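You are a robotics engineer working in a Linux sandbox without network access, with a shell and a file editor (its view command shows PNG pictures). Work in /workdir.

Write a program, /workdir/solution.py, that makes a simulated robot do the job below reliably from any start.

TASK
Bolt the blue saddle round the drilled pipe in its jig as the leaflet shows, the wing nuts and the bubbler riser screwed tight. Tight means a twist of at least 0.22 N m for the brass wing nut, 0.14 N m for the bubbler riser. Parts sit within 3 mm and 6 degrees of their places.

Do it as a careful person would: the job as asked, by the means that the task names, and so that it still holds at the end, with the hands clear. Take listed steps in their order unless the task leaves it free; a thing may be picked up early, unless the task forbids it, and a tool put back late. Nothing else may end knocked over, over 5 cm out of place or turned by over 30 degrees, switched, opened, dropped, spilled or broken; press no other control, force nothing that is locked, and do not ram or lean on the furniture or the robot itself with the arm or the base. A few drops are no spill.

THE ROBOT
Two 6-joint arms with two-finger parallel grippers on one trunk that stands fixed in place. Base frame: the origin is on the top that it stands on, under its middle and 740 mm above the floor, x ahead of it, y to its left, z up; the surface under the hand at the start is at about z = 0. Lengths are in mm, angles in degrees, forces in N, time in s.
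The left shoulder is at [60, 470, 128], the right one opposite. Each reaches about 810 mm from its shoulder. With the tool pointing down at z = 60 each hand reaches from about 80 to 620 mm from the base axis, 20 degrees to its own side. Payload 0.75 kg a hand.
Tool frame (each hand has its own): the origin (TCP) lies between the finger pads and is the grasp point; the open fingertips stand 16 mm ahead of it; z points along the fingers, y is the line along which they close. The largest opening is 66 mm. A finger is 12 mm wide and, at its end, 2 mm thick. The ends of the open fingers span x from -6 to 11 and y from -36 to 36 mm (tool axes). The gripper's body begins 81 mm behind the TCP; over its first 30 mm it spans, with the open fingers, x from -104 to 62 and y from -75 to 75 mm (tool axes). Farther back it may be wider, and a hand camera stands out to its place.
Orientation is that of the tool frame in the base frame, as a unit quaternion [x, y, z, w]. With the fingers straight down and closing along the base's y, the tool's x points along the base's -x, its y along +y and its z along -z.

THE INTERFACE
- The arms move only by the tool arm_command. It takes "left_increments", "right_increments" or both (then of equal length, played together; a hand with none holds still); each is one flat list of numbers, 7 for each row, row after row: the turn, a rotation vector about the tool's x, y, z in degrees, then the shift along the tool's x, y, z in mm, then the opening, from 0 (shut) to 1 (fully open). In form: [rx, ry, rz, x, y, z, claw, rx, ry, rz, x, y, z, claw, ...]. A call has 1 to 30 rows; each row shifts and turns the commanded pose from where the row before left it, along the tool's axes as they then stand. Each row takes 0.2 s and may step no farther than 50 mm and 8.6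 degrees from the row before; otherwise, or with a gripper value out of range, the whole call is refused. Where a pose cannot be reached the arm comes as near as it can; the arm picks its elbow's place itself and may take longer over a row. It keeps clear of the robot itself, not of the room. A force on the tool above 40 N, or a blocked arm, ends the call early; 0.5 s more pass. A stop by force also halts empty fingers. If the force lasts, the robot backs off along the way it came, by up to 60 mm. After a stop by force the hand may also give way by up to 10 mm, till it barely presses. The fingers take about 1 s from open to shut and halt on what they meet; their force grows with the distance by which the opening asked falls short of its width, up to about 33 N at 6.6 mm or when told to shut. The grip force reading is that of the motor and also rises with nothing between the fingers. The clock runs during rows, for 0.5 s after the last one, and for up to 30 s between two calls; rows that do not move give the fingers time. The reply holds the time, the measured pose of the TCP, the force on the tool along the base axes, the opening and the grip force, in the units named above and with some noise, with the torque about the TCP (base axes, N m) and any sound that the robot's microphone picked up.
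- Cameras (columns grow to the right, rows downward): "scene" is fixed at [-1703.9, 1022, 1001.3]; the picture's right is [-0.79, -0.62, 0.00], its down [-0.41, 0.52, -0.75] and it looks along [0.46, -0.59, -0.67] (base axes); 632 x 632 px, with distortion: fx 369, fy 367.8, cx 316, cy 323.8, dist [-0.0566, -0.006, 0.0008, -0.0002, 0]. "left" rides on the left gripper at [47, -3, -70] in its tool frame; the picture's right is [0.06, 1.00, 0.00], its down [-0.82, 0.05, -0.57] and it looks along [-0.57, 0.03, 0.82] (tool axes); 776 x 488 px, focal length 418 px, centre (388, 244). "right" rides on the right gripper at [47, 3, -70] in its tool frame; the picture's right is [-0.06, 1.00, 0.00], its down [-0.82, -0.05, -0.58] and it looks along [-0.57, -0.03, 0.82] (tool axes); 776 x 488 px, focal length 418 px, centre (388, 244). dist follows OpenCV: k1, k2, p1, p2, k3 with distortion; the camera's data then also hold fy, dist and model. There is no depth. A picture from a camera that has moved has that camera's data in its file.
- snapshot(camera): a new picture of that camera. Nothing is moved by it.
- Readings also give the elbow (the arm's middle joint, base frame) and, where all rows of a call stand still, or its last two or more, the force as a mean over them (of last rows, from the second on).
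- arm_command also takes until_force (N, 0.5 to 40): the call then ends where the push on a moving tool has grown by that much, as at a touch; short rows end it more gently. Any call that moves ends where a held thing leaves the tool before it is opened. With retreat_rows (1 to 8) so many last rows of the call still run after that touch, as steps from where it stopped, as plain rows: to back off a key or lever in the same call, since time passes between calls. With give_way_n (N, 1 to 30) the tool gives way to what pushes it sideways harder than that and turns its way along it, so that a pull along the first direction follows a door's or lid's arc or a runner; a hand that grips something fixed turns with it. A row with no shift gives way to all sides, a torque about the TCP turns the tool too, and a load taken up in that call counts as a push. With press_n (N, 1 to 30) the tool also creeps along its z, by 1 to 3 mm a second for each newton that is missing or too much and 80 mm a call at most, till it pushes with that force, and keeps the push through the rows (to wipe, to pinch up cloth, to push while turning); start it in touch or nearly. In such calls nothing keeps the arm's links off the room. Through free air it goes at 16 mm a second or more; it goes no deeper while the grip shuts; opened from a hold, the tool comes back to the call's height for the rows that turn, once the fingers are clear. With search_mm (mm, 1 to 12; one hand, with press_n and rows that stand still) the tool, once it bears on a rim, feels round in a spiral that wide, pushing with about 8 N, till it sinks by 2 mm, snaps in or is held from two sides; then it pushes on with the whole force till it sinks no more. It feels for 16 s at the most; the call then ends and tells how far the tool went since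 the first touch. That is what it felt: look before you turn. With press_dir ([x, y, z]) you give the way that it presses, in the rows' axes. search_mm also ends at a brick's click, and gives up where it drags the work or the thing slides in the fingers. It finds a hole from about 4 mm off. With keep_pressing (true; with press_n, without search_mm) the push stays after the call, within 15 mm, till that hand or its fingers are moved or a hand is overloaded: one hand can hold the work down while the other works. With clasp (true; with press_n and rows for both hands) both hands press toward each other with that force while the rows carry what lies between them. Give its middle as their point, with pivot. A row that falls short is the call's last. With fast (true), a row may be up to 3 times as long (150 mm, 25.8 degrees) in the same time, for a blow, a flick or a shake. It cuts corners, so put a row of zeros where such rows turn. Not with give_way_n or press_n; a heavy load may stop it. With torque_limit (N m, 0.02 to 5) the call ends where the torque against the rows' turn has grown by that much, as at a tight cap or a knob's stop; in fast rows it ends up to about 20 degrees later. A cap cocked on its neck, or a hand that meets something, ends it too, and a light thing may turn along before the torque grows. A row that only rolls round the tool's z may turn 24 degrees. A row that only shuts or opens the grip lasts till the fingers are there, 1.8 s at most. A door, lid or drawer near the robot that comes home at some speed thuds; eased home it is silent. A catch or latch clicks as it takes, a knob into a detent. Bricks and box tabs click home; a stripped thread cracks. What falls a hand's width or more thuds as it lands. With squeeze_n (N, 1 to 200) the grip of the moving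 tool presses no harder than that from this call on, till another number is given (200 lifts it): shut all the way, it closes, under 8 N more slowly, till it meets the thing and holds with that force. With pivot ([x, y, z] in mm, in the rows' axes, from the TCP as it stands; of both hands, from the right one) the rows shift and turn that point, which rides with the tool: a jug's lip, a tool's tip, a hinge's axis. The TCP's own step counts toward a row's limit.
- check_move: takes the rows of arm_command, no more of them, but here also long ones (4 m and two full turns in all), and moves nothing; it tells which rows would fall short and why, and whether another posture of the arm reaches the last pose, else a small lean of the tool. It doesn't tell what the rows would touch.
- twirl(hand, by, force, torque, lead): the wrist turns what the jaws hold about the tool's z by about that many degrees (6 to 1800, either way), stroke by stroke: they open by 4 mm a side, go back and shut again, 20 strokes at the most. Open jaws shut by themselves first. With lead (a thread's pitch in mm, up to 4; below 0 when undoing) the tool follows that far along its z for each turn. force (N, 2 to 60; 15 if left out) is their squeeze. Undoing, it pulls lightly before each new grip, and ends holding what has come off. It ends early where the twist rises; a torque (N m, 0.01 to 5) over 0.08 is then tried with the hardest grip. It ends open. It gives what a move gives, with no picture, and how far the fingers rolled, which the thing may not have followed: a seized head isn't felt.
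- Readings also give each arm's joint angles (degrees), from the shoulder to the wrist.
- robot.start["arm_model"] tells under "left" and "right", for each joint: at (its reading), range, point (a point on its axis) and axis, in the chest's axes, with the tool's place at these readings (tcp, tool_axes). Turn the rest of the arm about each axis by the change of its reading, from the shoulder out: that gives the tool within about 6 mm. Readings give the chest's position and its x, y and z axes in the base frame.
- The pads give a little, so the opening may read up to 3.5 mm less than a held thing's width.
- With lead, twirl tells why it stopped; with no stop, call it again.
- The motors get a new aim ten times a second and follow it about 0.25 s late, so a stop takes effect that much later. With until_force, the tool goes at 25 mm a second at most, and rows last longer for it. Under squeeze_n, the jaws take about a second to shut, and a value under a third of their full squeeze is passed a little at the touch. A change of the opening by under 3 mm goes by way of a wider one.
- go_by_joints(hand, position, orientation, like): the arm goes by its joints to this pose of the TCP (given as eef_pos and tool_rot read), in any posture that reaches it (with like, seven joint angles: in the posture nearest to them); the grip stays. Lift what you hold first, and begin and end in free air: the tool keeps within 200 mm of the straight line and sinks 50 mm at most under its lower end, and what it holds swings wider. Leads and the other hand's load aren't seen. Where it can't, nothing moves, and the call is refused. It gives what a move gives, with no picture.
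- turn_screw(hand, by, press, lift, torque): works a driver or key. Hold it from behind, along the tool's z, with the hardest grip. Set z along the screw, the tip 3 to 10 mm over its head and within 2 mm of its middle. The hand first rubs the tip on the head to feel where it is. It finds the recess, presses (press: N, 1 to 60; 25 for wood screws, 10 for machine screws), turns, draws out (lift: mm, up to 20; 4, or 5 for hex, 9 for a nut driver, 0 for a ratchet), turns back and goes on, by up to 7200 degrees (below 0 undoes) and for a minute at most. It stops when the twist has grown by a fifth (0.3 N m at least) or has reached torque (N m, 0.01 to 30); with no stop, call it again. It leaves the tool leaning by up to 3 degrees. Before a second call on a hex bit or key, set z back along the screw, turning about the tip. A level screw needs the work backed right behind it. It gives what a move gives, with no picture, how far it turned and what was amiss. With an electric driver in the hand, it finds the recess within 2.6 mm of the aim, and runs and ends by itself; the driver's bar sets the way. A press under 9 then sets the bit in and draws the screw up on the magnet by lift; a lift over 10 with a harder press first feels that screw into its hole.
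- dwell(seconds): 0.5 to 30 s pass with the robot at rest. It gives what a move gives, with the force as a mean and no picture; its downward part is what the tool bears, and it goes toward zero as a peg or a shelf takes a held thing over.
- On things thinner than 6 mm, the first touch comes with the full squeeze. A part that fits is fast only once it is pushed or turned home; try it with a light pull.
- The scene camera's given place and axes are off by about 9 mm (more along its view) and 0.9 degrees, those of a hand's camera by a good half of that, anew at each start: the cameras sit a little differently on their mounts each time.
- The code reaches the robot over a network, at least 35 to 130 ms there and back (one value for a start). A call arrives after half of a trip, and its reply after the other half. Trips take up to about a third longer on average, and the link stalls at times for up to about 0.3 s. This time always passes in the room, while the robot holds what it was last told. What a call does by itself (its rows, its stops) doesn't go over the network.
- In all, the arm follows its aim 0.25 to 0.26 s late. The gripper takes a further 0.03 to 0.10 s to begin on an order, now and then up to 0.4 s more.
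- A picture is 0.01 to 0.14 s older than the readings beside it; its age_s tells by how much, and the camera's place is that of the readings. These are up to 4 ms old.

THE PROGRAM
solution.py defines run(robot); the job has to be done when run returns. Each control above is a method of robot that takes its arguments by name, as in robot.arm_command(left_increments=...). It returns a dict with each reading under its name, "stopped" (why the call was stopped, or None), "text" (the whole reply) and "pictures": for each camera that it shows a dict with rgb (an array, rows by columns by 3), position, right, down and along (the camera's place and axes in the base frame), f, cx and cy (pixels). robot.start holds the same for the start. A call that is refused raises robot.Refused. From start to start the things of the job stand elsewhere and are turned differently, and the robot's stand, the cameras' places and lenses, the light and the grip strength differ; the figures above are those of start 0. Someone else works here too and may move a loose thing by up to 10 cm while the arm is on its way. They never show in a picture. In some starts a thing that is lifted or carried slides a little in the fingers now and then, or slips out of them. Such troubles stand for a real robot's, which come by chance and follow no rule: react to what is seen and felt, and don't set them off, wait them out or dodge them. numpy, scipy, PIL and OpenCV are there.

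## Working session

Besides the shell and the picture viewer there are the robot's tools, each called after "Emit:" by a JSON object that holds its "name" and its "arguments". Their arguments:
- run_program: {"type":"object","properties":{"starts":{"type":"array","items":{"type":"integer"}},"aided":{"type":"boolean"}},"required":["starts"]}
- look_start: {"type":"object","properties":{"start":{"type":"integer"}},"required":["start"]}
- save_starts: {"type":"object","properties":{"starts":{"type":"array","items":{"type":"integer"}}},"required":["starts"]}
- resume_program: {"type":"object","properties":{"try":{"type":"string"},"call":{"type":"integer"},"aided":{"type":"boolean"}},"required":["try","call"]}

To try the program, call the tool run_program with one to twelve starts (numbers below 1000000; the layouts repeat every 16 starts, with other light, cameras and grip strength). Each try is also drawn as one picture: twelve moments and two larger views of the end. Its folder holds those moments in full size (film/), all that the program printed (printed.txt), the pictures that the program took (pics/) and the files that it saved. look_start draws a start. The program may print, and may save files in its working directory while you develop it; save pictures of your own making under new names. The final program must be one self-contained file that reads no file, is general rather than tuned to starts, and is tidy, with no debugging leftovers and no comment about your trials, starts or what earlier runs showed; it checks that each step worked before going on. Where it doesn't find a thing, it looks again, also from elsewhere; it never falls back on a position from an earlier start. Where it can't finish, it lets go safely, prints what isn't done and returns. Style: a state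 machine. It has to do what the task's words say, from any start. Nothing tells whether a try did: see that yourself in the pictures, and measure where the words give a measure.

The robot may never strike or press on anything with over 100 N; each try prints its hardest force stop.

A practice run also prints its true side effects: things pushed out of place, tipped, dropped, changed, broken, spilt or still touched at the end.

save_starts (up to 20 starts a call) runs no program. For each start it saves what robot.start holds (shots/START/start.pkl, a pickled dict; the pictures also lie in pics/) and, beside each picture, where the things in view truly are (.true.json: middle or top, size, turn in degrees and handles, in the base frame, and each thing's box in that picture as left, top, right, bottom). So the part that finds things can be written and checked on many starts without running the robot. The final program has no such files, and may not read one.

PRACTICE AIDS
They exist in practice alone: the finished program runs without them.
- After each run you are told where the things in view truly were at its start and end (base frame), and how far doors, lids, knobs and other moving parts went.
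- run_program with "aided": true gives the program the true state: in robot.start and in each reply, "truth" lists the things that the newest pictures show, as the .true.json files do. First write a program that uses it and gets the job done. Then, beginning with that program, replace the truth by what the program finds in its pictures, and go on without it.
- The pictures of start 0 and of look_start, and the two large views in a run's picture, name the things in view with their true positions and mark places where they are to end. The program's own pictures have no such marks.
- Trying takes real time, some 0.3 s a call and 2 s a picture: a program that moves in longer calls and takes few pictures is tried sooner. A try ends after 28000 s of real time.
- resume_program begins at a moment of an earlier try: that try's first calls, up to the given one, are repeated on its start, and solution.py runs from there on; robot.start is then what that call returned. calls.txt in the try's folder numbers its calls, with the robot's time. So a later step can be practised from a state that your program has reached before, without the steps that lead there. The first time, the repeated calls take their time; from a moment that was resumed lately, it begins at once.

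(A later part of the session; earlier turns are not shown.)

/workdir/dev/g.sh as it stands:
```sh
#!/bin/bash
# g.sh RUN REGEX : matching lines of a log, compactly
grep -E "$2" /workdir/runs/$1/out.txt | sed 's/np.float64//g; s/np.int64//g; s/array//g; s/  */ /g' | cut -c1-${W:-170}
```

```bash
cd /workdir && W=175 dev/g.sh 024_start25 '.' | grep -vE '>> choose' | awk '/== choose pipe/{f=1} /== choose washer/{f=0} f' | head -120
```

```text
== choose pipe @ call 130 shot 41
>> fetch pipe 182.3
 grip pipe 3.1 (([0., 0., 0.]), ([ 2.5, 0. , 11.5]), ((180), (0), (0), (0)))
 pick 16 True 0.85 0.86 [-0.5 2.52 4.24 -0.46 0.53 0.43]
 pick 2 True 0.82 0.9 [ 0.4 -1.12 -0.5 0.38 -0.2 -0.04]
 settled [ 0.91 0.61 0.42 0.37 0.11 -0.28]
 shut 32.8 23.6 [ 0.51 0.51 -0.29 0.3 0.02 -0.12]
 load 0.75 32.8 [ 0.23 -0.3 -0.02 0.27 -0.05 -0.03]
>> fit pipe 198.0
 load 0.89 32.8 [-0.09 0.01 0.23 -0.09 0.17 -0.05]
 load 0.86 32.8 [ 0.03 -0.01 -0.12 0.06 -0.2 0.02]
 gate 20 (0, 0) 0 jig 0.5813126689876699 [-0.12 -0.42 21.94 -0.24 -0.15 -0.16]
 at [-0.11 0.12 17.3 -0.56 0.17 -0.07] [-1.7, -1.9, -0.2]
 at [-0.86 0. 12.08 -0.23 0.18 0.18] [0.2, 0.3, 0.0]
 at [-0.31 0.65 6.88 -0.07 0.19 0.19] [-0.1, 0.9, 0.5]
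 at [-0.08 1.53 2.62 -0.23 0.35 0.03] [-2.4, -2.0, 1.3]
 load 0.91 32.8 [-0.02 -0. -0. -0.02 -0.07 0.02]
>> check pipe 231.8
 seated pipe 0.95 0.95 [ 1.25 1.43 -0.06 -0.16 2.01 -0.19] [ 1.24 1.44 47.54 -1.72 1.43 -90.16] []
 seated bolt 0.74 0.76 [ 0.81 0.12 0.13 -0.32 0.96 0.62] [40.13 -0.27 34.97 -0.37 0.86 -4.02] []
 seated bolt 0.81 0.81 [ 1.25 1.22 -0.02 0.94 -0.74 5.23] [-39.34 -0.35 34.98 -1.01 0.62 4.83] []
== choose grommet @ call 176 shot 48
>> fetch grommet 231.8
 grip grommet 2.5 (([ 0. , 0. , 17.5]), ([ 2.5, 0. , 11.5]), ((15), (24), (0), (0)))
 pick 16 True 0.71 0.73 [-1.06 -1.67 1.67 0.2 -0.22 3.67]
 pick 2 True 0.44 0.58 [-0.58 -0.23 -0.82 0.05 -0.29 1.07]
 settled [-0.61 0.8 0.71 0.09 -0.2 0.66]
 shut 12.6 23.9 [-0.61 0.19 1.7 0.09 -0.2 0.66]
 load 0.51 12.6 [ 0.01 -0.18 -0.23 -0.15 0.03 0.36]
>> fit grommet 248.8
 load 0.52 12.6 [ 0.11 0.04 0.01 0.07 0.63 -0.11]
 seated pipe 0.91 0.91 [ 0.03 0.45 0.12 -0.34 0.9 -0.19] [ 1.27 1.88 47.65 -2.7 1.86 -90.34] []
 load 0.55 12.6 [-0.13 0.08 0.06 -0.09 -0.38 -0.36]
 gate 8.5 (0, 0) [0. 0.] jig 0.8996868211637211 [ 0.52 0.58 10.79 -0.01 -0.16 0.05]
 at [-0.21 -0.01 4.57 -0.68 0.44 -0.1 ] [-1.3, -2.1, 1.0]
 load 0.54 12.6 [-0.06 0.13 -0.09 -0.17 -0.15 -0.52]
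 gate 2.5 (0, 0) [0. 0.] jig 0.8958758081320979 [ 0.49 0.58 5.24 -0.04 0.04 -0.18]
 at [ 0.4 0.27 0.38 -0.52 0.6 -0.14] [-3.0, -3.5, 7.2]
 load 0.58 12.6 [ 0.05 0.09 0.12 -0.03 0.23 -0.37]
>> check grommet 275.7
 seated grommet 0.7 0.7 [ 0.46 -0.09 0.24 0.44 -0.03 -0. ] [ 2.58 1.95 56.04 0.42 -0.14 30.21] []
 seated bolt 0.65 0.7 [-0.04 0.13 -0. 0.43 0.14 0.16] [40.08 -0.14 34.97 0.04 1.02 -3.85] []
 seated bolt 0.69 0.69 [ 0.16 0.17 0. 0.81 -0.17 -1. ] [-39.18 -0.18 34.98 -0.21 0.43 3.83] []
== choose saddle outlet @ call 214 shot 56
>> true_pipe saddle outlet 275.7
 ink 0.028 0.0 68
 roll 4.703362638512729 0.83 []
TROUBLE the pipe had rolled
>> recover saddle outlet 290.7
== choose saddle outlet @ call 227 shot 57
>> review saddle outlet 293.0
>> check grommet 293.0
 seated grommet 0.0 0.0 [ 0. 0. 0. 0. -0. -0.] [ 2.58 1.95 56.04 0.42 -0.14 30.21] []
 seated grommet 0.79 0.79 [-2.58 -0.15 -0.57 -0.43 4.94 0.4 ] [-0.01 1.78 55.47 1.27 4.81 30.58] []
TROUBLE the grommet sits badly
>> recover grommet 300.4
== choose grommet @ call 236 shot 60
>> review grommet 304.4
>> check pipe 304.4
 seated pipe 0.95 0.95 [ 0.37 0.47 -0.17 0.22 -1.04 0.45] [ 0.37 0.48 47.43 0.99 -0.64 -89.91] []
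 seated bolt 0.62 0.62 [ 0.06 -0.13 -0. -0.08 -0.21 0.3 ] [40.14 -0.27 34.96 -0.03 0.81 -3.55] []
 seated bolt 0.69 0.74 [-0.23 -0.28 0.01 0.12 -0.2 0.94] [-39.41 -0.46 34.99 -0.09 0.23 4.77] []
== choose grommet @ call 237 shot 61
>> fetch grommet 304.4
 grip grommet 0.0 (([ 0. , 0. , 17.5]), ([ 2.5, 0. , 11.5]), ((15), (0), (0), (0)))
 pick 16 True 0.77 0.8 [-0.43 0.26 0.06 0.52 -0.22 -1.14]
 pick 2 True 0.8 0.82 [ 0.13 -0.01 -0.15 0.05 -0.26 -0.71]
 settled [ 0.54 0.75 0.44 0.09 0.33 -0.47]
 shut 12.5 23.7 [ 0.96 0.45 0.34 -0.08 0.14 -0.47]
 load 0.58 12.5 [-0.39 -0.4 -0.09 0.5 -0.22 -1.86]
>> fit grommet 318.4
 load 0.58 12.5 [-0.01 -0.07 0.11 0.14 0.09 -0.62]
 seated pipe 0.8 0.8 [-0.21 0.2 0.34 -0.03 -0.3 0.25] [ 0.15 0.67 47.77 1.21 -0.89 -89.65] []
 load 0.6 12.4 [-0.16 0.05 0.04 -0.25 -0.32 -0.19]
 gate 8.5 (0, 0) [-0. 0.] jig 0.9197536518167033 [ 0.29 0.34 10.2 -0.09 -0.12 -0.09]
 at [ 0.89 0.26 5.41 -0.67 0.22 -0.18] [-0.4, -1.5, -0.2]
 load 0.61 12.4 [-0.1 0.01 0.04 -0.02 -0.18 0.32]
 gate 2.5 (0, 0) [-0. 0.] jig 0.9389898273902556 [ 0.52 0.35 4.67 0.12 -0.03 0.43]
 at [ 0.42 0.27 1.64 -0.25 0.16 0.43] [0.1, -1.4, 1.5]
 load 0.61 12.4 [-0.02 0.11 0.11 -0.18 0.11 0.09]
>> check grommet 349.4
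 seated grommet 0.81 0.81 [ 1.03 0.44 -0.08 0.33 -6.95 -0.03] [ 0.79 1.05 55.72 -2.38 -6.73 45.28] []
 seated bolt 0.68 0.76 [-0.08 0.14 0.01 -0.19 0.13 0.13] [40.06 -0.13 34.97 -0.22 0.94 -3.43] []
 seated bolt 0.77 0.77 [ 0.13 0.22 0.03 0.01 -0.17 -1.15] [-39.29 -0.24 35.01 -0.09 0.05 3.62] []
== choose saddle outlet @ call 276 shot 69
>> true_pipe saddle outlet 349.4
 ink 0.028 0.0 68
 roll -1.726914758396184 0.97 []
== choose saddle outlet @ call 279 shot 70
>> fetch saddle outlet 353.1
 grip saddle outlet 0.1 (([ 0., 0., 37.]), ([2.5, 0. , 8. ]), ((0), (0), (0), (0)))
 pick 16 True 0.66 0.66 [-1.53 0.32 -3.9 0.3 -0.33 0.63]
 pick 2 True 0.6 0.6 [ 0.13 -0.08 -0.75 0.1 -0.2 -0.01]
 settled [ 0.32 0.68 0.75 -0.24 -0.12 0.21]
 shut 28.3 24.1 [-0.17 0.99 0.64 -0.13 -0.11 0.21]
 load 0.67 28.3 [ 0.04 -0.04 -0.74 -0.13 -0. 0.04]
>> fit saddle outlet 365.5
 slid? 0.44 0.74 [-3.97 1.68 0.52 -2.92 -7.74 1. ]
 load 0.74 28.3 [-3.97 1.68 0.52 -2.92 -7.74 1. ]
 load 0.72 28.3 [-0.01 0. 0.06 0.01 0.02 -0.01]
 gate 16.9 (0, 0) 0 jig 0.7733690545187587 [ 0.33 0.28 19.09 0.06 0.12 -0.24]
 at [-0.54 -1.21 12.37 -0.84 0.66 -0.38] [-1.2, -0.8, -1.0]
 load 0.7 28.3 [-0.17 -0.05 0.01 0.08 -0.19 -0.03]
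 gate 7 (0, 0) [-0.37 0.99] jig 0.7334965756860061 [-0.5 1.22 8.96 -0.17 0.15 0.2 ]
 at [-0.39 1.18 3.48 -0.74 0.4 0.34] [-1.5, -0.5, 0.9]
 at [-0.34 0.33 0.35 -1.07 0.55 0.32] [-0.2, -0.6, 0.1]
 load 0.69 28.3 [-0.03 -0.02 0.03 0.06 -0.03 -0.06]
>> check saddle outlet 393.8
 seated saddle outlet 0.78 0.78 [-0.16 0.63 -0.17 -0.03 -0.02 0.03] [-0.16 0.63 49.13 -0.04 0. 90.42] []
 seated bolt 0.49 0.74 [-0.44 0.09 -0.02 0.08 -0.24 0. ] [39.61 -0.05 34.96 -0.14 0.7 -3.42] []
 seated bolt 0.54 0.73 [ 0.01 -0.19 0.01 0.16 -0.4 -0.7 ] [-39.27 -0.43 35.02 0.07 -0.35 2.92] []
```

```bash
cd /workdir; ls; wc -l src/*; ls runs; nproc
```

```text
dev
keep
pics
runs
shots
solution.py
src
start0
v
   121 src/a_geom.py
   104 src/b_mesh.py
   201 src/c_view.py
    26 src/d_kin.py
   221 src/e_arm.py
    82 src/f_models.py
   109 src/g_calib.py
   201 src/h_kinds.py
   220 src/i_find.py
   126 src/j_room.py
   411 src/k_hand.py
   268 src/z_job.py
  2090 total
002_start1
003_start1
004_start1
005_start1
006_start9
007_start9
008_start11
009_start0
009_start13
009_start2
009_start5
010_start13
010_start2
010_start5
010_start9
011_start13
011_start9
012_start13
013_start13
014_start9
015_start9
016_start3
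016_start4
016_start6
016_start7
017_start3
018_start3
019_start3
020_start1
020_start3
021_start3
022_start8
023_start21
024_start25
024_start37
2
```

```bash
cd /workdir; cat src/h_kinds.py src/i_find.py
```

```text
# ---------------------------------------------------------------- kinds of things

PALE, BLACK, WOOD, BRASS = (0.0, 0.0, 0.085), (-0.04, -0.02, 0.08), (0.15, -0.3, 0.12), (0.1, -0.58, 0.2)
ORANGE, GREEN, BLUE = (0.65, -0.42, 0.24), (-0.52, -0.45, 0.19), (-0.4, 0.48, 0.25)
UP = np.array([0.0, 0.0, 1.0])


class Grip:
    """The pads close on a handle of a part; the fingertips reach past its middle by depth.

    tool is the hand's pose in the part's frame as it comes, and hold the part's pose in the hand's frame afterwards:
    a part that is taken askew comes square between the pads.
    """

    def __init__(self, handle, depth, yaw=0, tilt=0, roll=0, skew=0):
        self.handle, self.point, self.width, self.angles = handle, handle.point, handle.width, (yaw, tilt, roll, skew)
        self.cost = handle.cost + 1.5 * handle.depths.index(depth) + abs(skew) / 5
        self.straight = np.hypot(tilt, roll) < 35 and not handle.cost
        self.pad = np.array([PAD_X, 0, FINGERTIP - depth])
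        self.opening = min(self.width + (12 if handle.cost < 4 else 8), FULL_OPENING)
        outer, inner = pose(*self.point, rz=yaw) @ pose(rx=roll), pose(ry=tilt) @ DOWN @ pose(*-self.pad)
        self.tool, self.hold = outer @ pose(rx=skew) @ inner, inv(outer @ inner)


class Handle:
    """A place where a part can be gripped. With no yaws it is round."""

    def __init__(self, point, width, depths, yaws=None, rolls=(0,), tilts=range(-48, 49, 12), skews=(0,), cost=0.0):
        self.point, self.width, self.depths = np.array(point, float), width, depths
        self.yaws, self.rolls, self.tilts, self.skews, self.cost = yaws, rolls, tilts, skews, cost

    def grips(self, place, topples):
        """The grips from above, with the part at a place."""
        upright, level = lean_of(place) < 10, np.degrees(np.arctan2(place[2, 1], place[2, 0]))
        yaws = self.yaws or np.arange(0, 360, 15) + (0 if upright else level)
        tilts = range(-180, 180, 6) if topples and not upright else self.tilts
        angles = grid(yaws, tilts, self.rolls, self.skews)
        turns = Rotation.from_euler("ZXY", np.c_[angles[:, 0], angles[:, 2] + angles[:, 3], angles[:, 1]], degrees=True)
        return [Grip(self, depth, *row) for row in angles[turns.apply(UP) @ place[2, :3] > 0.5] for depth in self.depths]


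class Kind:
    """How to know a thing: its shape, its hues by height, the turn after which it looks the same,
    the radius of the blob that it makes, and the heights at which it may stand."""

    def __init__(self, name, mesh, hues, period, radius, heights=(0.0,), handles=(), topples=True):
        self.name, self.mesh, self.hues, self.period, self.radius = name, mesh, hues, period, radius
        self.heights, self.handles, self.topples = heights, handles, topples
        self.middle = (mesh.points.min(0) + mesh.points.max(0)) / 2
        self.size = norm(mesh.points - self.middle).max()

    def yaws(self, period):
        count = max(int(np.ceil(np.radians(period) * self.size / 5)), 1)
        return np.arange(count) * period / count

    def twins(self, place):
        """The poses in which it looks the same."""
        return [place @ pose(rz=yaw) for yaw in range(0, 360, self.period or 15)]

    def alike(self, a, b):
        """Whether it looks much the same in two poses, apart from their x and y."""
        spin = wrap(yaw_of(inv(a) @ b), self.period or 1)
        return angle_between(a[:3, 2], b[:3, 2]) < 15 and abs(spin) < 15 and abs(a[2, 3] - b[2, 3]) < 6

    @cached_property
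    def faces(self):
        """The normals of its hull, each divided by that face's distance from the centre of weight."""
        planes = ConvexHull(self.mesh.points - self.mesh.cloud.mean(0)).equations
        return planes[:, :3] / -planes[:, 3:]

    def settled(self, ups):
        """For each direction of it that points up as it is let go on the table, the one that does in the end."""
        for _ in range(12):
            ups = -unit(self.faces[(ups @ self.faces.T).argmin(1)])
        return ups

    def grounded(self, attitude):
        """Its pose on the table, with its middle over the origin."""
        return frame([*-attitude[:2, :3] @ self.middle, -(self.mesh.points @ attitude[2, :3]).min()], attitude)

    @cached_property
    def upright(self):
        """Its poses when it stands as it should."""
        return [pose(z=z, rz=yaw) for z in self.heights for yaw in self.yaws(self.period)]

    @cached_property
    def fallen(self):
        """Its poses when it lies in some other way."""
        rests, twins = [UP], np.array(self.twins(np.eye(4)))[:, :3, :3]
        for up in self.settled(unit(grid(*[about(1, 0.25) + 0.01] * 3))) if self.topples else ():
            if angle_between((twins @ up)[:, None], np.array(rests)).min() > 14:
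                rests.append(up)
        return [pose(rz=yaw) @ self.grounded(pose(0, 0, 0, *swing_to(up, UP)))
                for up in rests[1:] for yaw in self.yaws(360 if up[2] > -0.999 else self.period)]


ACROSS, ALONG = (-90, 90), (0, 180)
BOLTS = Kind("bolt", BOLT, {8: PALE}, 60, 7, handles=[
    Handle((0, 0, 24), 8, (7,)), Handle((0, 0, 20), 8, (3.5, 2, 0.5), cost=2),
    Handle((0, 0, 12), 8, (3.5, 2), cost=5), Handle((0, 0, 2.6), 14, (4, 2), cost=6)])
LOWERS = Kind("lower saddle half", LOWER, {15: BLUE}, 180, 45, handles=[
    Handle((0, 0, 3.5), 48, (2,), ACROSS), Handle((0, 0, 0.5), 23.5, (2, 0), ALONG, cost=1),
    *(Handle((0, y, 17), 48, (6, 1), ACROSS, cost=4) for y in (-42, -21, 21, 42)),
    *(Handle((x, 0, 3.4), 6.8, (6,), ALONG, ACROSS, cost=1) for x in (-17, 17)),
    *(Handle((x, y, 17.4), 4.6, (6,), ALONG, ACROSS, cost=8) for x in (-17, 17) for y in (-32, 32))])
PIPES = Kind("pipe", PIPE, {25: PALE}, 180, 90, (PIPE_RADIUS, 25.0), topples=False, handles=[
    Handle((x, 0, 0), 2 * PIPE_RADIUS, (4.5,), ALONG, range(-180, 180, 12), cost=abs(x) / 3) for x in (0, -20, 20, -42, 42)])
GROMMETS = Kind("grommet", GROMMET, {13: ORANGE}, 0, 9, (0.0, 8.0), handles=[
    Handle((0, 0, 17.5), 14, (4.5, 2.5, 0.5)), Handle((0, 0, 3.5), 11, (2.5, 0.5), cost=3),
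    Handle((0, 0, 9.6), 22, (4, 1.5), cost=7), Handle((0, 0, 10.6), 21.2, (2,), range(0, 360, 30), ACROSS, cost=9)])
OUTLETS = Kind("saddle outlet", OUTLET, {12: BLUE}, 180, 45, handles=[
    Handle((0, 0, 37), 29, (8,), ALONG), Handle((0, 0, 37), 29, (8, 4), cost=1),
    *(Handle((0, y, 4), 48, (6, 1), ACROSS, cost=6) for y in (-42, -21, 21, 42)),
    *(Handle((x, y, 2.3), 4.6, (6,), ALONG, ACROSS, cost=8) for x in (-17, 17) for y in (-32, 32))])
WASHERS = Kind("washer", WASHER, {1: PALE, 17: PALE}, 0, 9, (0.0, 16.0), topples=False, handles=[
    Handle((0, 0, 0.9), 20, (5.5, 3.5, 2, 0.5, -0.7), tilts=(0, 12, 24, 36))])
NUTS = Kind("wing nut", NUT, {10: BRASS}, 180, 9, handles=[
    Handle((0, 0, 6), 14.5, (3, 0.5), ALONG, skews=(0, -12, 12, -24, 24)), Handle((0, 0, 19), 34.5, (4, 2, 0), ACROSS, cost=2),
    Handle((0, 0, 6.3), 12.7, (0.5, -2), ALONG, ACROSS, skews=(0, -15, 15), cost=9),
    Handle((0, 0, -0.5), 16.3, (3, 1), (-120, -90, -60, 60, 90, 120), cost=9),
    *(Handle((x, 0, 19), 8.5, (3, 1), ACROSS, cost=12) for x in (-13, 13))])
RISERS = Kind("bubbler riser", RISER, {15: BLACK, 78: GREEN}, 0, 12, handles=[
    Handle((0, 0, 72), 26.3, (8, 5)), *(Handle((0, 0, z), 21, (7, 4), cost=4) for z in (48, 20))])
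RACKS = Kind("washer board", RACK, {8: WOOD}, 360, 70, topples=False)
CRADLES = Kind("pipe rest", CRADLE, {10: WOOD}, 180, 90, topples=False)


class Thing:
    """Something on the bench. A part that is fitted also has a seat: its pose in the jig's frame."""

    def __init__(self, mesh, place, kind=None, merit=1.0):
        self.mesh, self.pose, self.kind, self.merit = mesh, place, kind, merit
        self.seat = None

    @property
    def middle(self):
        return apply(self.pose, self.kind.middle)

    def distance(self, points):
        """How far points lie outside its box."""
        planes = self.mesh.box.planes
        return (apply(inv(self.pose), points) @ planes[:, :3].T + planes[:, 3]).max(-1)

    def body(self, picture):
        return self.mesh, picture.view @ self.pose

    def grips(self):
        return [grip for handle in self.kind.handles for grip in handle.grips(self.pose, self.kind.topples)]


# ---------------------------------------------------------------- the leaflet's steps

class Step:
    """A part and its seat in the jig's frame.

    On its way down the part passes gates: heights over its seat at which it must be centred, on the seat or on the
    part of an earlier step. It is let go at the height release, and then has some play along and about its axes.
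    A part with a thread has its pitch, the twist that makes it tight, and the handle by which it is turned.
    """

    def __init__(self, kind, seat, gates, release, play, pitch=0.0, twist=0.0, handle=None):
        self.kind, self.seat, self.gates, self.release, self.play = kind, seat, gates, release, np.array(play)
        self.entry, self.base = gates[0]
        self.pitch, self.twist, self.handle = pitch, twist, handle
        self.part, self.tight, self.passes = None, False, 0

    @property
    def height(self):
        return self.part.seat[2, 3] - self.seat[2, 3]

    @property
    def done(self):
        return bool(self.part) and (self.tight or not self.twist)

    def mouth(self):
        """Where its part, as it truly sits, takes the next one: at its top, or at the grommet's flange."""
        return apply(self.part.seat, (9.6 if self.kind is GROMMETS else self.kind.mesh.points[:, 2].max()) * UP)[:2]

    def aim(self):
        """The seat, centred on the part that it is entered on."""
        return frame([*self.base.mouth(), self.seat[2, 3]], self.seat) if self.base else self.seat

    def sits_well(self):
        seat = self.part.seat
        centred = self.kind is not GROMMETS or norm(self.mouth() - self.base.mouth()) < 1.6
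        return (centred and norm(seat[:2, 3] - self.aim()[:2, 3]) < 3.5 and self.height < max(self.release, 0) + 3
                and lean_of(seat) < 4 + 2 * self.play[3])


def leaflet_steps():
    sides = (POST_X, -POST_X)
    bolts = [Step(BOLTS, pose(x, 0, POST_TOP - 5), [(5, None)], -2, (0.7, 0.7, 0.3, 1.5, 1.5, 10)) for x in sides]
    lower = Step(LOWERS, pose(z=25.5, rz=90), [(25.6, None)], -1, (1, 1, 1, 1.5, 1.5, 1.5))
    pipe = Step(PIPES, pose(z=47.6, rz=90), [(20, None)], 2, (1, 0.5, 0.7, 4, 0.5, 0.5))
    grommet = Step(GROMMETS, pose(z=55.8), [(8.5, pipe), (2.5, pipe)], 0.5, (1, 1, 1, 5, 5, 1))
    outlet = Step(OUTLETS, pose(z=49.3, rz=90), [(16.9, None), (7, grommet)], 0.7, (1, 1, 1, 3, 1, 1))
    washers = [Step(WASHERS, pose(x, 0, 54.4), [(11.8, bolt)], 4, (0.7, 0.7, 2, 5, 5, 1)) for x, bolt in zip(sides, bolts)]
    nuts = [Step(NUTS, pose(x, 0, 56.2), [(10, bolt)], 7, (0.7, 0.7, 1.5, 1.5, 1.5, 12), 1.25, 0.22,
                 Handle((0, 0, 10), 14.5, (3,))) for x, bolt in zip(sides, bolts)]
    riser = Step(RISERS, pose(z=82.6), [(10.8, outlet)], 6, (1, 1, 1.5, 1.5, 1.5, 1), 1.81, 0.14, RISERS.handles[0])
    return [*bolts, lower, pipe, grommet, outlet, *washers, *nuts, riser]
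# ---------------------------------------------------------------- finding things in pictures

def hiders(picture, thing, others):
    """Those of the other things that may stand between the camera and this one."""
    eye, sight = picture.camera[:3, 3], thing.middle - picture.camera[:3, 3]
    line = eye + np.linspace(0, 1, 30)[:, None] * sight
    return [other.body(picture) for other in others if other.distance(line).min() < thing.kind.size]


def best_views(pictures, thing, others, count):
    """The pictures that show most of a thing."""
    points = apply(thing.pose, thing.mesh.cloud[::max(1, len(thing.mesh.cloud) // 40)])
    worth = []
    for picture in pictures:
        seen = apply(picture.view, points)
        shown = picture.shows(picture.project(seen)) & (seen[:, 2] > 20)
        shown[shown] = ~hidden(seen[shown], hiders(picture, thing, others))
        worth.append((shown.mean() > 0.4) * shown.mean() ** 2 / norm(seen.mean(0)))
    return [pictures[i] for i in np.argsort(worth)[::-1][:count] if worth[i] > 0]


def hue_share(pictures, thing, others=()):
    """The share of a thing's visible surface that has its hues."""
    shares = []
    for picture in pictures:
        mask = picture.silhouette([thing.body(picture)]) & ~picture.blind
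        pixels = np.argwhere(cv2.erode(mask.astype(np.uint8), np.ones((3, 3))))[:, ::-1]
        shares += [picture.likeness(thing.kind.hues.values(), pixels).mean()] if len(pixels) else []
    return float(np.mean(shares)) if shares else 0.0


def refine(pictures, thing, sigmas, others=(), reaches=(4, 2.5, 1.5, 1.0, 1.0), centre=None):
    """The thing fitted to the pictures. The sigmas tell how far it may be off along and about the axes of centre."""
    centre = pose(*thing.middle) if centre is None else centre
    screens = [(p, *body, False) for p in pictures for body in hiders(p, thing, others)]

    def placed(x):
        return centre @ pose(*x) @ inv(centre) @ thing.pose

    fit = Fit(lambda x: [(p, thing.mesh, p.view @ placed(x), True) for p in pictures] + screens,
              np.zeros(6), np.zeros(6), precision(sigmas), reaches, spacing=3.0 if thing.kind.size < 30 else 6.0)
    support = sum(fit.support[i] * fit.seen[i] for i in fit.seen) / (sum(fit.seen.values()) + 15)
    fitted = Thing(thing.mesh, placed(fit.x), thing.kind)
    fitted.support, fitted.share = support, hue_share(pictures, fitted)
    fitted.last = np.float64(fit.support.get(len(pictures) - 1, 0))
    fitted.merit = support * min(1.0, 0.3 + 1.5 * fitted.share)
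    return fitted


def identify(pictures, kind, point, span, attitudes, others=()):
    """The likeliest pose of a thing whose middle lies within span of a point of the table, or None."""
    views = best_views(pictures, Thing(kind.mesh, pose(*point) @ attitudes[0], kind), others, 3)
    if not views:
        return None
    scale = min(norm(apply(p.view, [*point, 10])) for p in views) / views[0].f
    spread = 4 if max(kind.size / 12, span / 8) > 2 * scale else 2
    shifts = grid(*[about(span, 0.8 * spread * scale)] * 2, [0])

    def slid(start):
        outlines = [Outline(p, kind.mesh, p.view @ start, spacing=max(3, kind.size / scale / 9)) for p in views]
        merit = sum(o.weights.sum() * o.sweep(o.picture.view @ start, shifts @ o.picture.camera[:3, :3], spread)
                    for o in outlines) / (sum(o.weights.sum() for o in outlines) + 5)
        return merit.max(), pose(*shifts[merit.argmax()]) @ start

    def best(starts, count):
        """Fit from the likeliest few that differ."""
        places = []
        for _, place in sorted(map(slid, starts), key=lambda entry: -entry[0]):
            if len(places) < count and not any(kind.alike(place, other) for other in places):
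                places.append(place)
        leans = [0.5 if lean_of(place) < 1 else 5 for place in places]
        return [refine(views, Thing(kind.mesh, place, kind), (5, 5, 1.5, lean, lean, 10), others)
                for place, lean in zip(places, leans)]

    def merit(thing):
        return thing.merit * (1.05 if lean_of(thing.pose) < 3 else 1)

    fallen = kind.topples and len(attitudes) > len(kind.upright)
    thing = max(best([pose(*point) @ attitude for attitude in attitudes], 5 if fallen else 2), key=merit)
    if fallen and 0.35 < thing.merit < 0.75:
        spot = pose(*point, apply(thing.pose, kind.mesh.points)[:, 2].min())
        tips = [pose(rx=rx, ry=ry) for angle in (12, 26) for rx, ry, _ in circle(angle, 0, 8)]
        thing = max(thing, *best([spot @ kind.grounded(tip @ thing.pose) for tip in tips], 2), key=merit)
    return thing


def turned_to_hole(pictures, pipe):
    """The pipe's pose, rolled so that its hole is where the pictures show it, or else at the side that they don't show."""
    axes = pose(*pipe.pose[:3, 3], rz=np.degrees(np.arctan2(pipe.pose[1, 0], pipe.pose[0, 0])))
    rolls, disc = about(180, 2), np.r_[circle(2, PIPE_RADIUS, 4), circle(4.2, PIPE_RADIUS - 0.5, 8)]
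    places = [axes @ pose(x, rx=roll) for x, roll in grid(about(6, 2), rolls)]
    spots = np.array([apply(place, disc) for place in places])
    total, views = np.zeros(len(places)), np.zeros(len(places))
    for picture in pictures:
        pixels = [picture.project(apply(picture.view, spots + x * axes[:3, 0])) for x in (0, -15, 15)]
        hole, left, right = (picture.look_up(picture.smooth[..., 1], p).mean(1) + 10 for p in pixels)
        facing = (unit(picture.camera[:3, 3] - spots[:, 0]) * [place[:3, 2] for place in places]).sum(1)
        weight = np.all([picture.shows(p).all(1) for p in pixels], 0) * np.maximum(facing - 0.25, 0)
        total, views = total + weight * (1 - hole / np.minimum(left, right)), views + weight
    darkness = total / (views + 0.1)
    best = darkness.argmax() if darkness.max() > 0.25 else (views - 1e-3 * np.array([lean_of(p) for p in places])).argmin()
    print('  hole', darkness.max().round(2), six(inv(axes) @ places[best]))  #dbg
    return places[best]


def roll_by_print(picture, axes):
    """How far the pipe is rolled about the x of some level axes, told by the red print along it; None if none shows."""
    angles, ends = about(80, 1), np.r_[-80:-46:0.5, 46:80:0.5]
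    normals = np.c_[0 * angles, -np.sin(np.radians(angles)), np.cos(np.radians(angles))] @ axes[:3, :3].T
    spots = axes[:3, 3] + PIPE_RADIUS * normals[:, None] + ends[:, None] * axes[:3, 0]
    pixels = picture.project(apply(picture.view, spots))
    shown = picture.shows(pixels) & ((unit(picture.camera[:3, 3] - spots) * normals[:, None]).sum(-1) > 0.2)
    chroma = picture.look_up(picture.chroma, pixels)
    shown &= chroma[..., 0] > chroma[..., 1] - 0.1
    if shown.sum() < 500:
        return None
    ink = shown * np.clip(chroma.sum(-1) - np.median(chroma[shown].sum(-1)) - 0.04, 0, 0.3)
    ink = ink.sum(1) / (shown.sum(1) + 10)
    near = np.abs(angles - angles[np.convolve(ink, np.ones(19), "same").argmax()]) < 14
    print('  ink', ink[near].mean().round(3), ink[~near].mean().round(3), shown[near].sum(1).min())  #dbg
    if ink[near].mean() < 0.008 + 3 * ink[~near].mean() or shown[near].sum(1).min() < 30:
        return None
    middle = np.average(angles[near], weights=ink[near])
    return middle - np.sign(middle) * PRINT_ANGLE


def blobs(pictures, kind, known, area, count):
    """Points of the table, within area (x0, x1, y0, y1), round which the pictures show a kind's hues."""
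    step = max(2.0, kind.radius / 10)
    xs, ys = np.arange(*area[:2], step), np.arange(*area[2:], step)
    points = grid(xs, ys)
    sums = np.zeros((len(kind.hues), 2, len(points)))
    for picture in pictures:
        taken = picture.silhouette([thing.body(picture) for thing in known], 3)
        for (total, views), (height, hue) in zip(sums, kind.hues.items()):
            seen = apply(picture.view, np.c_[points, np.full(len(points), height)])
            pixels = picture.project(seen)
            shown = np.flatnonzero(picture.shows(pixels) & (seen[:, 2] > 20) & ~picture.look_up(taken, pixels))
            weight = (300 / norm(seen[shown])) ** 2
            total[shown] += weight * picture.likeness([hue], pixels[shown])
            views[shown] += weight

    def share(layer, radius):
        total, views = (cv2.GaussianBlur(a.reshape(len(xs), -1), (0, 0), radius / 2 / step).ravel() for a in layer)
        return total / (views + 0.25)

    merit = np.max([share(layer, kind.radius) - share(layer, 3 * kind.radius) for layer in sums], 0)
    for thing in known:
        if thing.mesh is LEAFLET:
            merit[thing.distance(np.c_[points, np.ones(len(points))]) < 14] = 0
    found = []
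    while len(found) < count and merit.max() > 0.02:
        found.append(points[merit.argmax()])
        merit[norm(points - found[-1]) < min(1.8 * kind.radius, 60)] = 0
    return found


def square(point, span):
    return point[0] - span, point[0] + span, point[1] - span, point[1] + span


def search(pictures, kind, known, area, count=1, fallen=False, least=0.45):
    """Up to count things of a kind in an area, the likeliest first."""
    boards = [thing for thing in known if thing.mesh in BOARDS and (fallen or thing.mesh is RACK and kind.size < 20)]
    known = [thing for thing in known if thing not in boards]
    span = 9 if kind.size < 50 else 0.45 * kind.size
    found = []
    for point in blobs(pictures, kind, known, area, 14 if not fallen else 10 if kind.size < 30 else 4):
        attitudes = kind.upright
        if fallen:
            floor = max([BOARDS[board.mesh] for board in boards if board.distance([*point, 1]) < 0], default=0)
            attitudes = attitudes + [pose(z=floor) @ attitude for attitude in kind.fallen + (attitudes if floor else [])]
        found = sorted(filter(None, [*found, identify(pictures, kind, point, span, attitudes, known)]), key=lambda t: -t.merit)
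        found = [t for i, t in enumerate(found) if all(norm(t.middle - u.middle) > kind.size for u in found[:i])][:count]
        if len(found) == count and found[-1].merit > 0.7:
            break
    found = [thing for thing in found if thing.merit > least]
    for pipe in found if kind is PIPES else ():
        pipe.pose = turned_to_hole(pictures, pipe)
    return found


def mat_hue(pictures):
    """The hue of the bench's mat, which fills most of the pictures."""
    chroma = np.concatenate([picture.chroma[~picture.blind][::50] for picture in pictures])
    counts, xs, ys = np.histogram2d(*chroma.T, bins=about(0.8, 0.02))
    i, k = np.unravel_index(cv2.GaussianBlur(counts, (0, 0), 1.5).argmax(), counts.shape)
    return xs[i] + 0.01, ys[k] + 0.01, 0.07


def mat_share(pictures, points):
    """For each row of points, the share of the mat in what the pictures show there."""
    hue, total, views = mat_hue(pictures), 0, 1
    for picture in pictures:
        seen = apply(picture.view, points)
        pixels = picture.project(seen)
        shown = picture.shows(pixels) & (seen[..., 2] > 20)
        total, views = total + (shown * picture.likeness([hue], pixels)).sum(-1), views + shown.sum(-1)
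    return total / views


def spot_leaflet(pictures, near):
    """A leaflet that stands at the edge of the bench."""
    shifts, best = grid(about(130, 3), about(260, 8), [0]), (0, pose(*near))
    face = grid([5], about(200, 40), [0, 40, 80]) @ [[1, 0, 0], [0, 1, 0], [0.58, 0, 1]]
    covered = np.exp(-8 * mat_share(pictures, face + [*near, 0] + shifts[:, None]))
    for yaw in about(7.5, 1.5):
        start = pose(*near, rz=yaw)
        merit = covered * sum(Outline(p, LEAFLET, p.view @ start, spacing=25, whole=True).sweep(
            p.view @ start, shifts @ p.camera[:3, :3], 4) for p in pictures)
        best = max(best, (merit.max(), pose(*shifts[merit.argmax()]) @ start), key=lambda entry: entry[0])
    return Thing(LEAFLET, best[1], merit=best[0])


def free_spot(pictures, things):
    """A patch of bare mat, in easy reach, on which a part can be set down."""
    spots = np.array([radial(azimuth, radius, 0)[:3, 3] for azimuth, radius in grid(range(-25, 90, 4), range(240, 480, 20))])
    room = np.min([thing.distance(spots + 4 * UP) for thing in things], 0)
    bare = mat_share(pictures, spots[:, None] + np.concatenate([circle(radius, 0, 12) for radius in (20, 45, 70)]))
    return spots[(np.minimum(room, 130) + 200 * bare - np.abs(norm(spots[:, :2] - SHOULDER[:2]) - 350) / 5).argmax()]
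```

```bash
cd /workdir; cat src/z_job.py
```

```text
# ---------------------------------------------------------------- the job, as a state machine

SURVEY = [(50, 190, 330, -8, 0), (80, 210, 310, 0, 0), (78, 340, 310, 0, 0), (60, 440, 310, 15, 0), (38, 380, 310, 0, 0),
          (40, 380, 310, 0, 90), (10, 380, 310, 0, 90), (-20, 320, 310, 0, 90), (-30, 200, 310, 0, 90),
          (25, 200, 310, 0, 40), (0, 300, 310, 0, -40), (-5, 440, 310, 15, -160), (50, 380, 310, 0, -160)]
TOUR = [(200, -110, 0, 0), (220, -60, 15, -10), (280, 10, 25, 15), (230, 45, -15, 0), (170, 80, -5, -20),
        (220, 110, 15, 0), (200, 170, 0, 10)]
BENCH = (40, 570, -670, 200)
PATIENCE = 16
PATIENCE = 7  #dbg
STOCK = {PIPES: 1, OUTLETS: 1, LOWERS: 1, RACKS: 1, RISERS: 1, GROMMETS: 1, NUTS: 2, BOLTS: 2, WASHERS: 2}


class Job:
    """Each state does its work and returns the next state."""

    def __init__(self, robot):
        self.robot, self.hand = robot, Hand(robot)
        self.steps = leaflet_steps()
        self.step = self.trouble = None
        self.setbacks, self.overview, self.last_seen = 0, [], {}
        self.pipe_is_true = self.disturbed = False

    def run(self, state):
        while state:
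            print('>>', state.__name__, self.step and self.step.kind.name, self.hand.arm.reply['time_s'])  #dbg
            try:
                state = state()
            except Trouble as trouble:
                print('TROUBLE', trouble)  #dbg
                self.trouble, self.setbacks = trouble, self.setbacks + 1
                if isinstance(trouble, Gone):
                    self.last_seen[trouble.thing.kind] = trouble.thing.middle
                state = self.recover if self.setbacks < PATIENCE else self.give_up

    def sweep(self):
        pictures = []
        for view in SURVEY:
            self.hand.move(radial(*view), claw=FULL_OPENING)
            pictures.append(self.hand.arm.look())
        self.overview = pictures[:]
        return pictures

    def take_in(self, pictures, kind, fallen=False):
        """Add the things of a kind that are not known yet."""
        things = self.hand.things
        missing = STOCK.get(kind, 1) - sum(thing.kind is kind for thing in things)
        found = search(pictures, kind, things, BENCH, missing, fallen) if missing else []
        missing and print('  found', kind.name, [(six(t.pose), round(t.merit, 2)) for t in found])  #dbg
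        things += found

    def pursue(self, pictures, kind, area, least):
        """Add one thing of a kind, however it lies. Others look like it from afar, so each is looked at from near by."""
        hand, found = self.hand, []
        hints = search(pictures, kind, hand.things, area, 5, True, least)
        for hint in sorted(hints, key=lambda hint: -hint.merit * (0.5 + hint.share)):
            print('  hint', kind.name, six(hint.pose), round(lean_of(hint.pose)), round(hint.merit, 2), round(hint.share, 2))  #dbg
            near = hand.look_at(hint.middle, 160 + 1.5 * kind.size, 3)
            found += search(near, kind, hand.things, square(hint.middle, 10 + kind.size), 1, True, 0.5)
            print('  found', kind.name, [(six(t.pose), round(lean_of(t.pose)), round(t.merit, 2)) for t in found])  #dbg
            if found and found[-1].merit > 0.6:
                break
        hand.things += sorted(found, key=lambda thing: thing.merit)[-1:]
        return bool(found)

    # ---- states

    def park_left(self):
        """The left arm is not needed; it goes out of the way."""
        start, shoulder = self.robot.start, SHOULDER[:2] * [1, -1]
        at, axes = np.array(start["left_eef_pos"]), Rotation.from_quat(start["left_tool_rot"]).as_matrix()
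        if at[1] < shoulder[1] - 70:
            rows = []
            for goal in (np.r_[shoulder + 380 * unit(at[:2] - shoulder), 290], np.r_[shoulder + [340, 0], 290]):
                count = int(norm(goal - at) / 45) + 1
                rows += [0, 0, 0, *((goal - at) @ axes / count).tolist(), 1] * count
                at = goal
            self.robot.arm_command(left_increments=rows)
        return self.survey

    def survey(self):
        """Calibrate at the jig, and find what stands on the bench."""
        hand = self.hand
        arm, calibration = hand.arm, hand.calibration
        del hand.things[2:]
        arm.resync()
        hand.move(raised(arm, arm.tool, 310 - arm.tool[2, 3]), claw=FULL_OPENING)
        pictures = self.sweep()
        calibration.see_fingers([pictures[0], pictures[9]])
        if not any(calibration.spot_jig(pictures[i], hand.jig.pose[:2, 3]) for i in (0, 9, 12, 1)):
            raise Trouble("the jig is not to be seen")
        for picture in pictures:
            arm.register(picture)
            calibration.see_jig(picture)
        hand.move_jig()
        for picture in pictures:
            arm.register(picture)
        hand.things += [hand.jig, spot_leaflet(pictures, (530, -200)), spot_leaflet(pictures, (400, -880))]
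        for view in TOUR:
            tool = viewpoint(apply(hand.jig.pose, [0, 0, 30]), *view)
            if np.isfinite(awkwardness(arm, tool, tool) + Space(hand.things).crowding(tool, FULL_OPENING)):
                hand.travel(tool)
                pictures.append(hand.look())
        for picture in pictures:
            arm.register(picture)
        print(calibration.x, [(six(t.pose), t.merit) for t in hand.things[3:]])  #dbg
        for kind in STOCK:
            self.take_in(pictures, kind)
        cradles = [Thing(CRADLE, pose(*t.pose[:2, 3], rz=yaw_of(t.pose)), CRADLES)
                   for t in hand.things if t.kind is PIPES and t.pose[2, 3] > 21]
        hand.things += cradles
        self.take_in(pictures, CRADLES)
        for kind in STOCK:
            self.take_in(pictures, kind, fallen=True)
        return self.choose

    def choose(self):
        """Go on with the first step that is not done. Both wing nuts are started before they are run down in turns."""
        step = next((step for step in self.steps if not step.part), None)
        slack = [other for other in self.steps if other.part and not other.done]
        if slack and not (step and step.kind is slack[0].kind):
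            step = max(slack, key=lambda other: other.height)
        checkpoint('choose ' + (step.kind.name if step else ''), self)  #dbg
        self.step = step
        if not step:
            return self.finish
        if self.setbacks >= PATIENCE:
            return self.give_up
        if self.disturbed:
            return self.review
        if not self.pipe_is_true and (step.kind is OUTLETS or step.part):
            return self.true_pipe
        return self.tighten if step.part else self.fetch

    def find(self):
        """Look for the step's part: first round the place where it was last, then all over the bench."""
        hand, kind = self.hand, self.step.kind
        if kind in self.last_seen:
            point = self.last_seen.pop(kind) * [1, 1, 0] + 10 * UP
            if self.pursue(hand.look_at(point, 280, 3), kind, square(point, 135), 0.42):
                return self.fetch
        hand.travel(radial(*SURVEY[0]), FULL_OPENING)
        if self.pursue(self.sweep(), kind, BENCH, 0.3):
            return self.fetch
        raise Trouble(f"no {kind.name} is to be seen")

    def fetch(self):
        """Take up a part for the step; if no grip can bring it straight to its seat, take it to set it down anew."""
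        hand, step = self.hand, self.step
        loose = [thing for thing in hand.things if thing.kind is step.kind and thing.seat is None]
        if not loose or step.kind in self.last_seen:
            return self.find
        thing = min(loose, key=lambda thing: norm(thing.middle - apply(hand.jig.pose, step.seat[:3, 3])))
        arm, space, grips = hand.arm, Space(hand.others(thing)), thing.grips()
        grip = choose_grip(arm, space, thing, [grip for grip in grips if grip.straight or not step.pitch],
                           lambda grip: hand.choose_place(step, grip, grip.hold, space)[2])
        if grip:
            hand.pick(thing, grip)
            return self.fit
        spot = free_spot(self.overview, hand.others(thing))
        grip = choose_grip(arm, space, thing, grips, lambda grip: choose_rest(arm, space, step.kind, spot, grip, grip.hold)[1])
        if not grip:
            raise hand.lose(thing, "can't be gripped where it lies")
        hand.pick(thing, grip)
        return self.set_down

    def set_down(self):
        """Leave the load on the table, where it is then found anew."""
        hand, part = self.hand, self.hand.load
        hand.set_down(free_spot(self.overview, hand.others()))
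        hand.things.remove(part)
        self.last_seen[part.kind], self.setbacks = part.middle, self.setbacks + 1
        return self.choose

    def fit(self):
        """Put the load in its place. If it slips out right over it, it may well have dropped in."""
        hand, step, part = self.hand, self.step, self.hand.load
        self.pipe_is_true &= step.kind is RISERS
        try:
            hand.insert(step)
        except Gone:
            if norm((inv(hand.jig.pose) @ part.pose)[:2, 3] - step.aim()[:2, 3]) > 6:
                raise
            hand.things.append(part)
        lift = pose(z=step.release if step.pitch else 0, rz=yaw_of(inv(hand.jig.pose) @ part.pose))
        step.part, part.seat = part, pose(*step.aim()[:3, 3]) @ lift
        hand.move_jig()
        hand.let_go()
        return self.check

    def check(self):
        """See that the part sits in its place, and how the parts sit on which later ones are centred."""
        hand, step, part = self.hand, self.step, self.step.part
        picture = hand.look()
        hand.inspect(step, picture)
        if not step.sits_well():
            step.part = part.seat = None
            raise Trouble(f"the {step.kind.name} sits badly")
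        for base in {later.base for later in self.steps if later.base and later.base.part and not later.part} - {step}:
            hand.update(base, hand.measure(base, [picture]), 0.45)
        return self.choose

    def review(self):
        """Look again at the part that was laid in last, in case it has been disturbed."""
        fitted, self.disturbed = [step for step in self.steps if step.part], False
        if not fitted or fitted[-1].twist:
            return self.choose
        self.step = fitted[-1]
        return self.check

    def true_pipe(self):
        """The pipe rolls easily; its hole must be on top before it is covered and before it is clamped."""
        self.pipe_is_true = not self.hand.true_pipe(next(step for step in self.steps if step.kind is PIPES))
        if self.pipe_is_true:
            return self.choose
        raise Trouble("the pipe had rolled")

    def tighten(self):
        """Screw a part on. It is tight when, seen at its seat and turned once more, it bears its twist at once.
        Where one wing nut goes down, the other may come slack."""
        hand, step = self.hand, self.step
        step.passes += 1
        turned, firm = (hand.wind_nut if step.kind is NUTS else hand.wind_riser)(step)
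        print('  wound', round(turned), firm, round(step.height, 1))  #dbg
        if turned > 60:
            for other in self.steps:
                other.tight &= other.kind is not step.kind
        elif firm and step.height > 0.6 * step.release:
            raise Trouble(f"the {step.kind.name} binds before it is home")
        else:
            step.tight = firm
        if not step.tight and step.passes > 9:
            raise Trouble(f"the {step.kind.name} does not get tight")
        return self.choose

    def recover(self):
        """Get the hand clear of things again after a trouble. A part that won't go in is set down and gripped anew."""
        hand, arm = self.hand, self.hand.arm
        self.disturbed |= bool(norm(arm.tool[:2, 3] - hand.jig.pose[:2, 3]) < 130)
        if not hand.load and arm.opening < FULL_OPENING - 3:
            arm.send([], min(arm.opening + 6, FULL_OPENING), hold=1)
        if arm.tool[2, 3] < 200:
            arm.move(raised(arm, arm.tool, 50), step=12)
        arm.resync()
        hand.confirm()
        return self.set_down if hand.load else self.choose if self.step else self.survey

    def give_up(self):
        """Let go safely and tell what is left."""
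        hand, arm = self.hand, self.hand.arm
        print("Not done:", ", ".join(step.kind.name for step in self.steps if not step.done), "-", self.trouble)
        try:
            if hand.load:
                hand.set_down(free_spot(self.overview, hand.others()))
        except Trouble as trouble:
            print("The part in the hand could not be set down with care:", trouble)
        arm.send([], min(arm.opening + 8, FULL_OPENING), hold=2)
        arm.move(raised(arm, arm.tool, 80), step=12)

    def finish(self):
        """Take the hand well away from the work."""
        self.hand.move(raised(self.hand.arm, self.hand.arm.tool, 80), claw=FULL_OPENING)
        print("Done: the saddle is bolted round the pipe; the wing nuts and the riser are tight.")


def run(robot):
    job = Job(robot)
    job.run(job.park_left)
```

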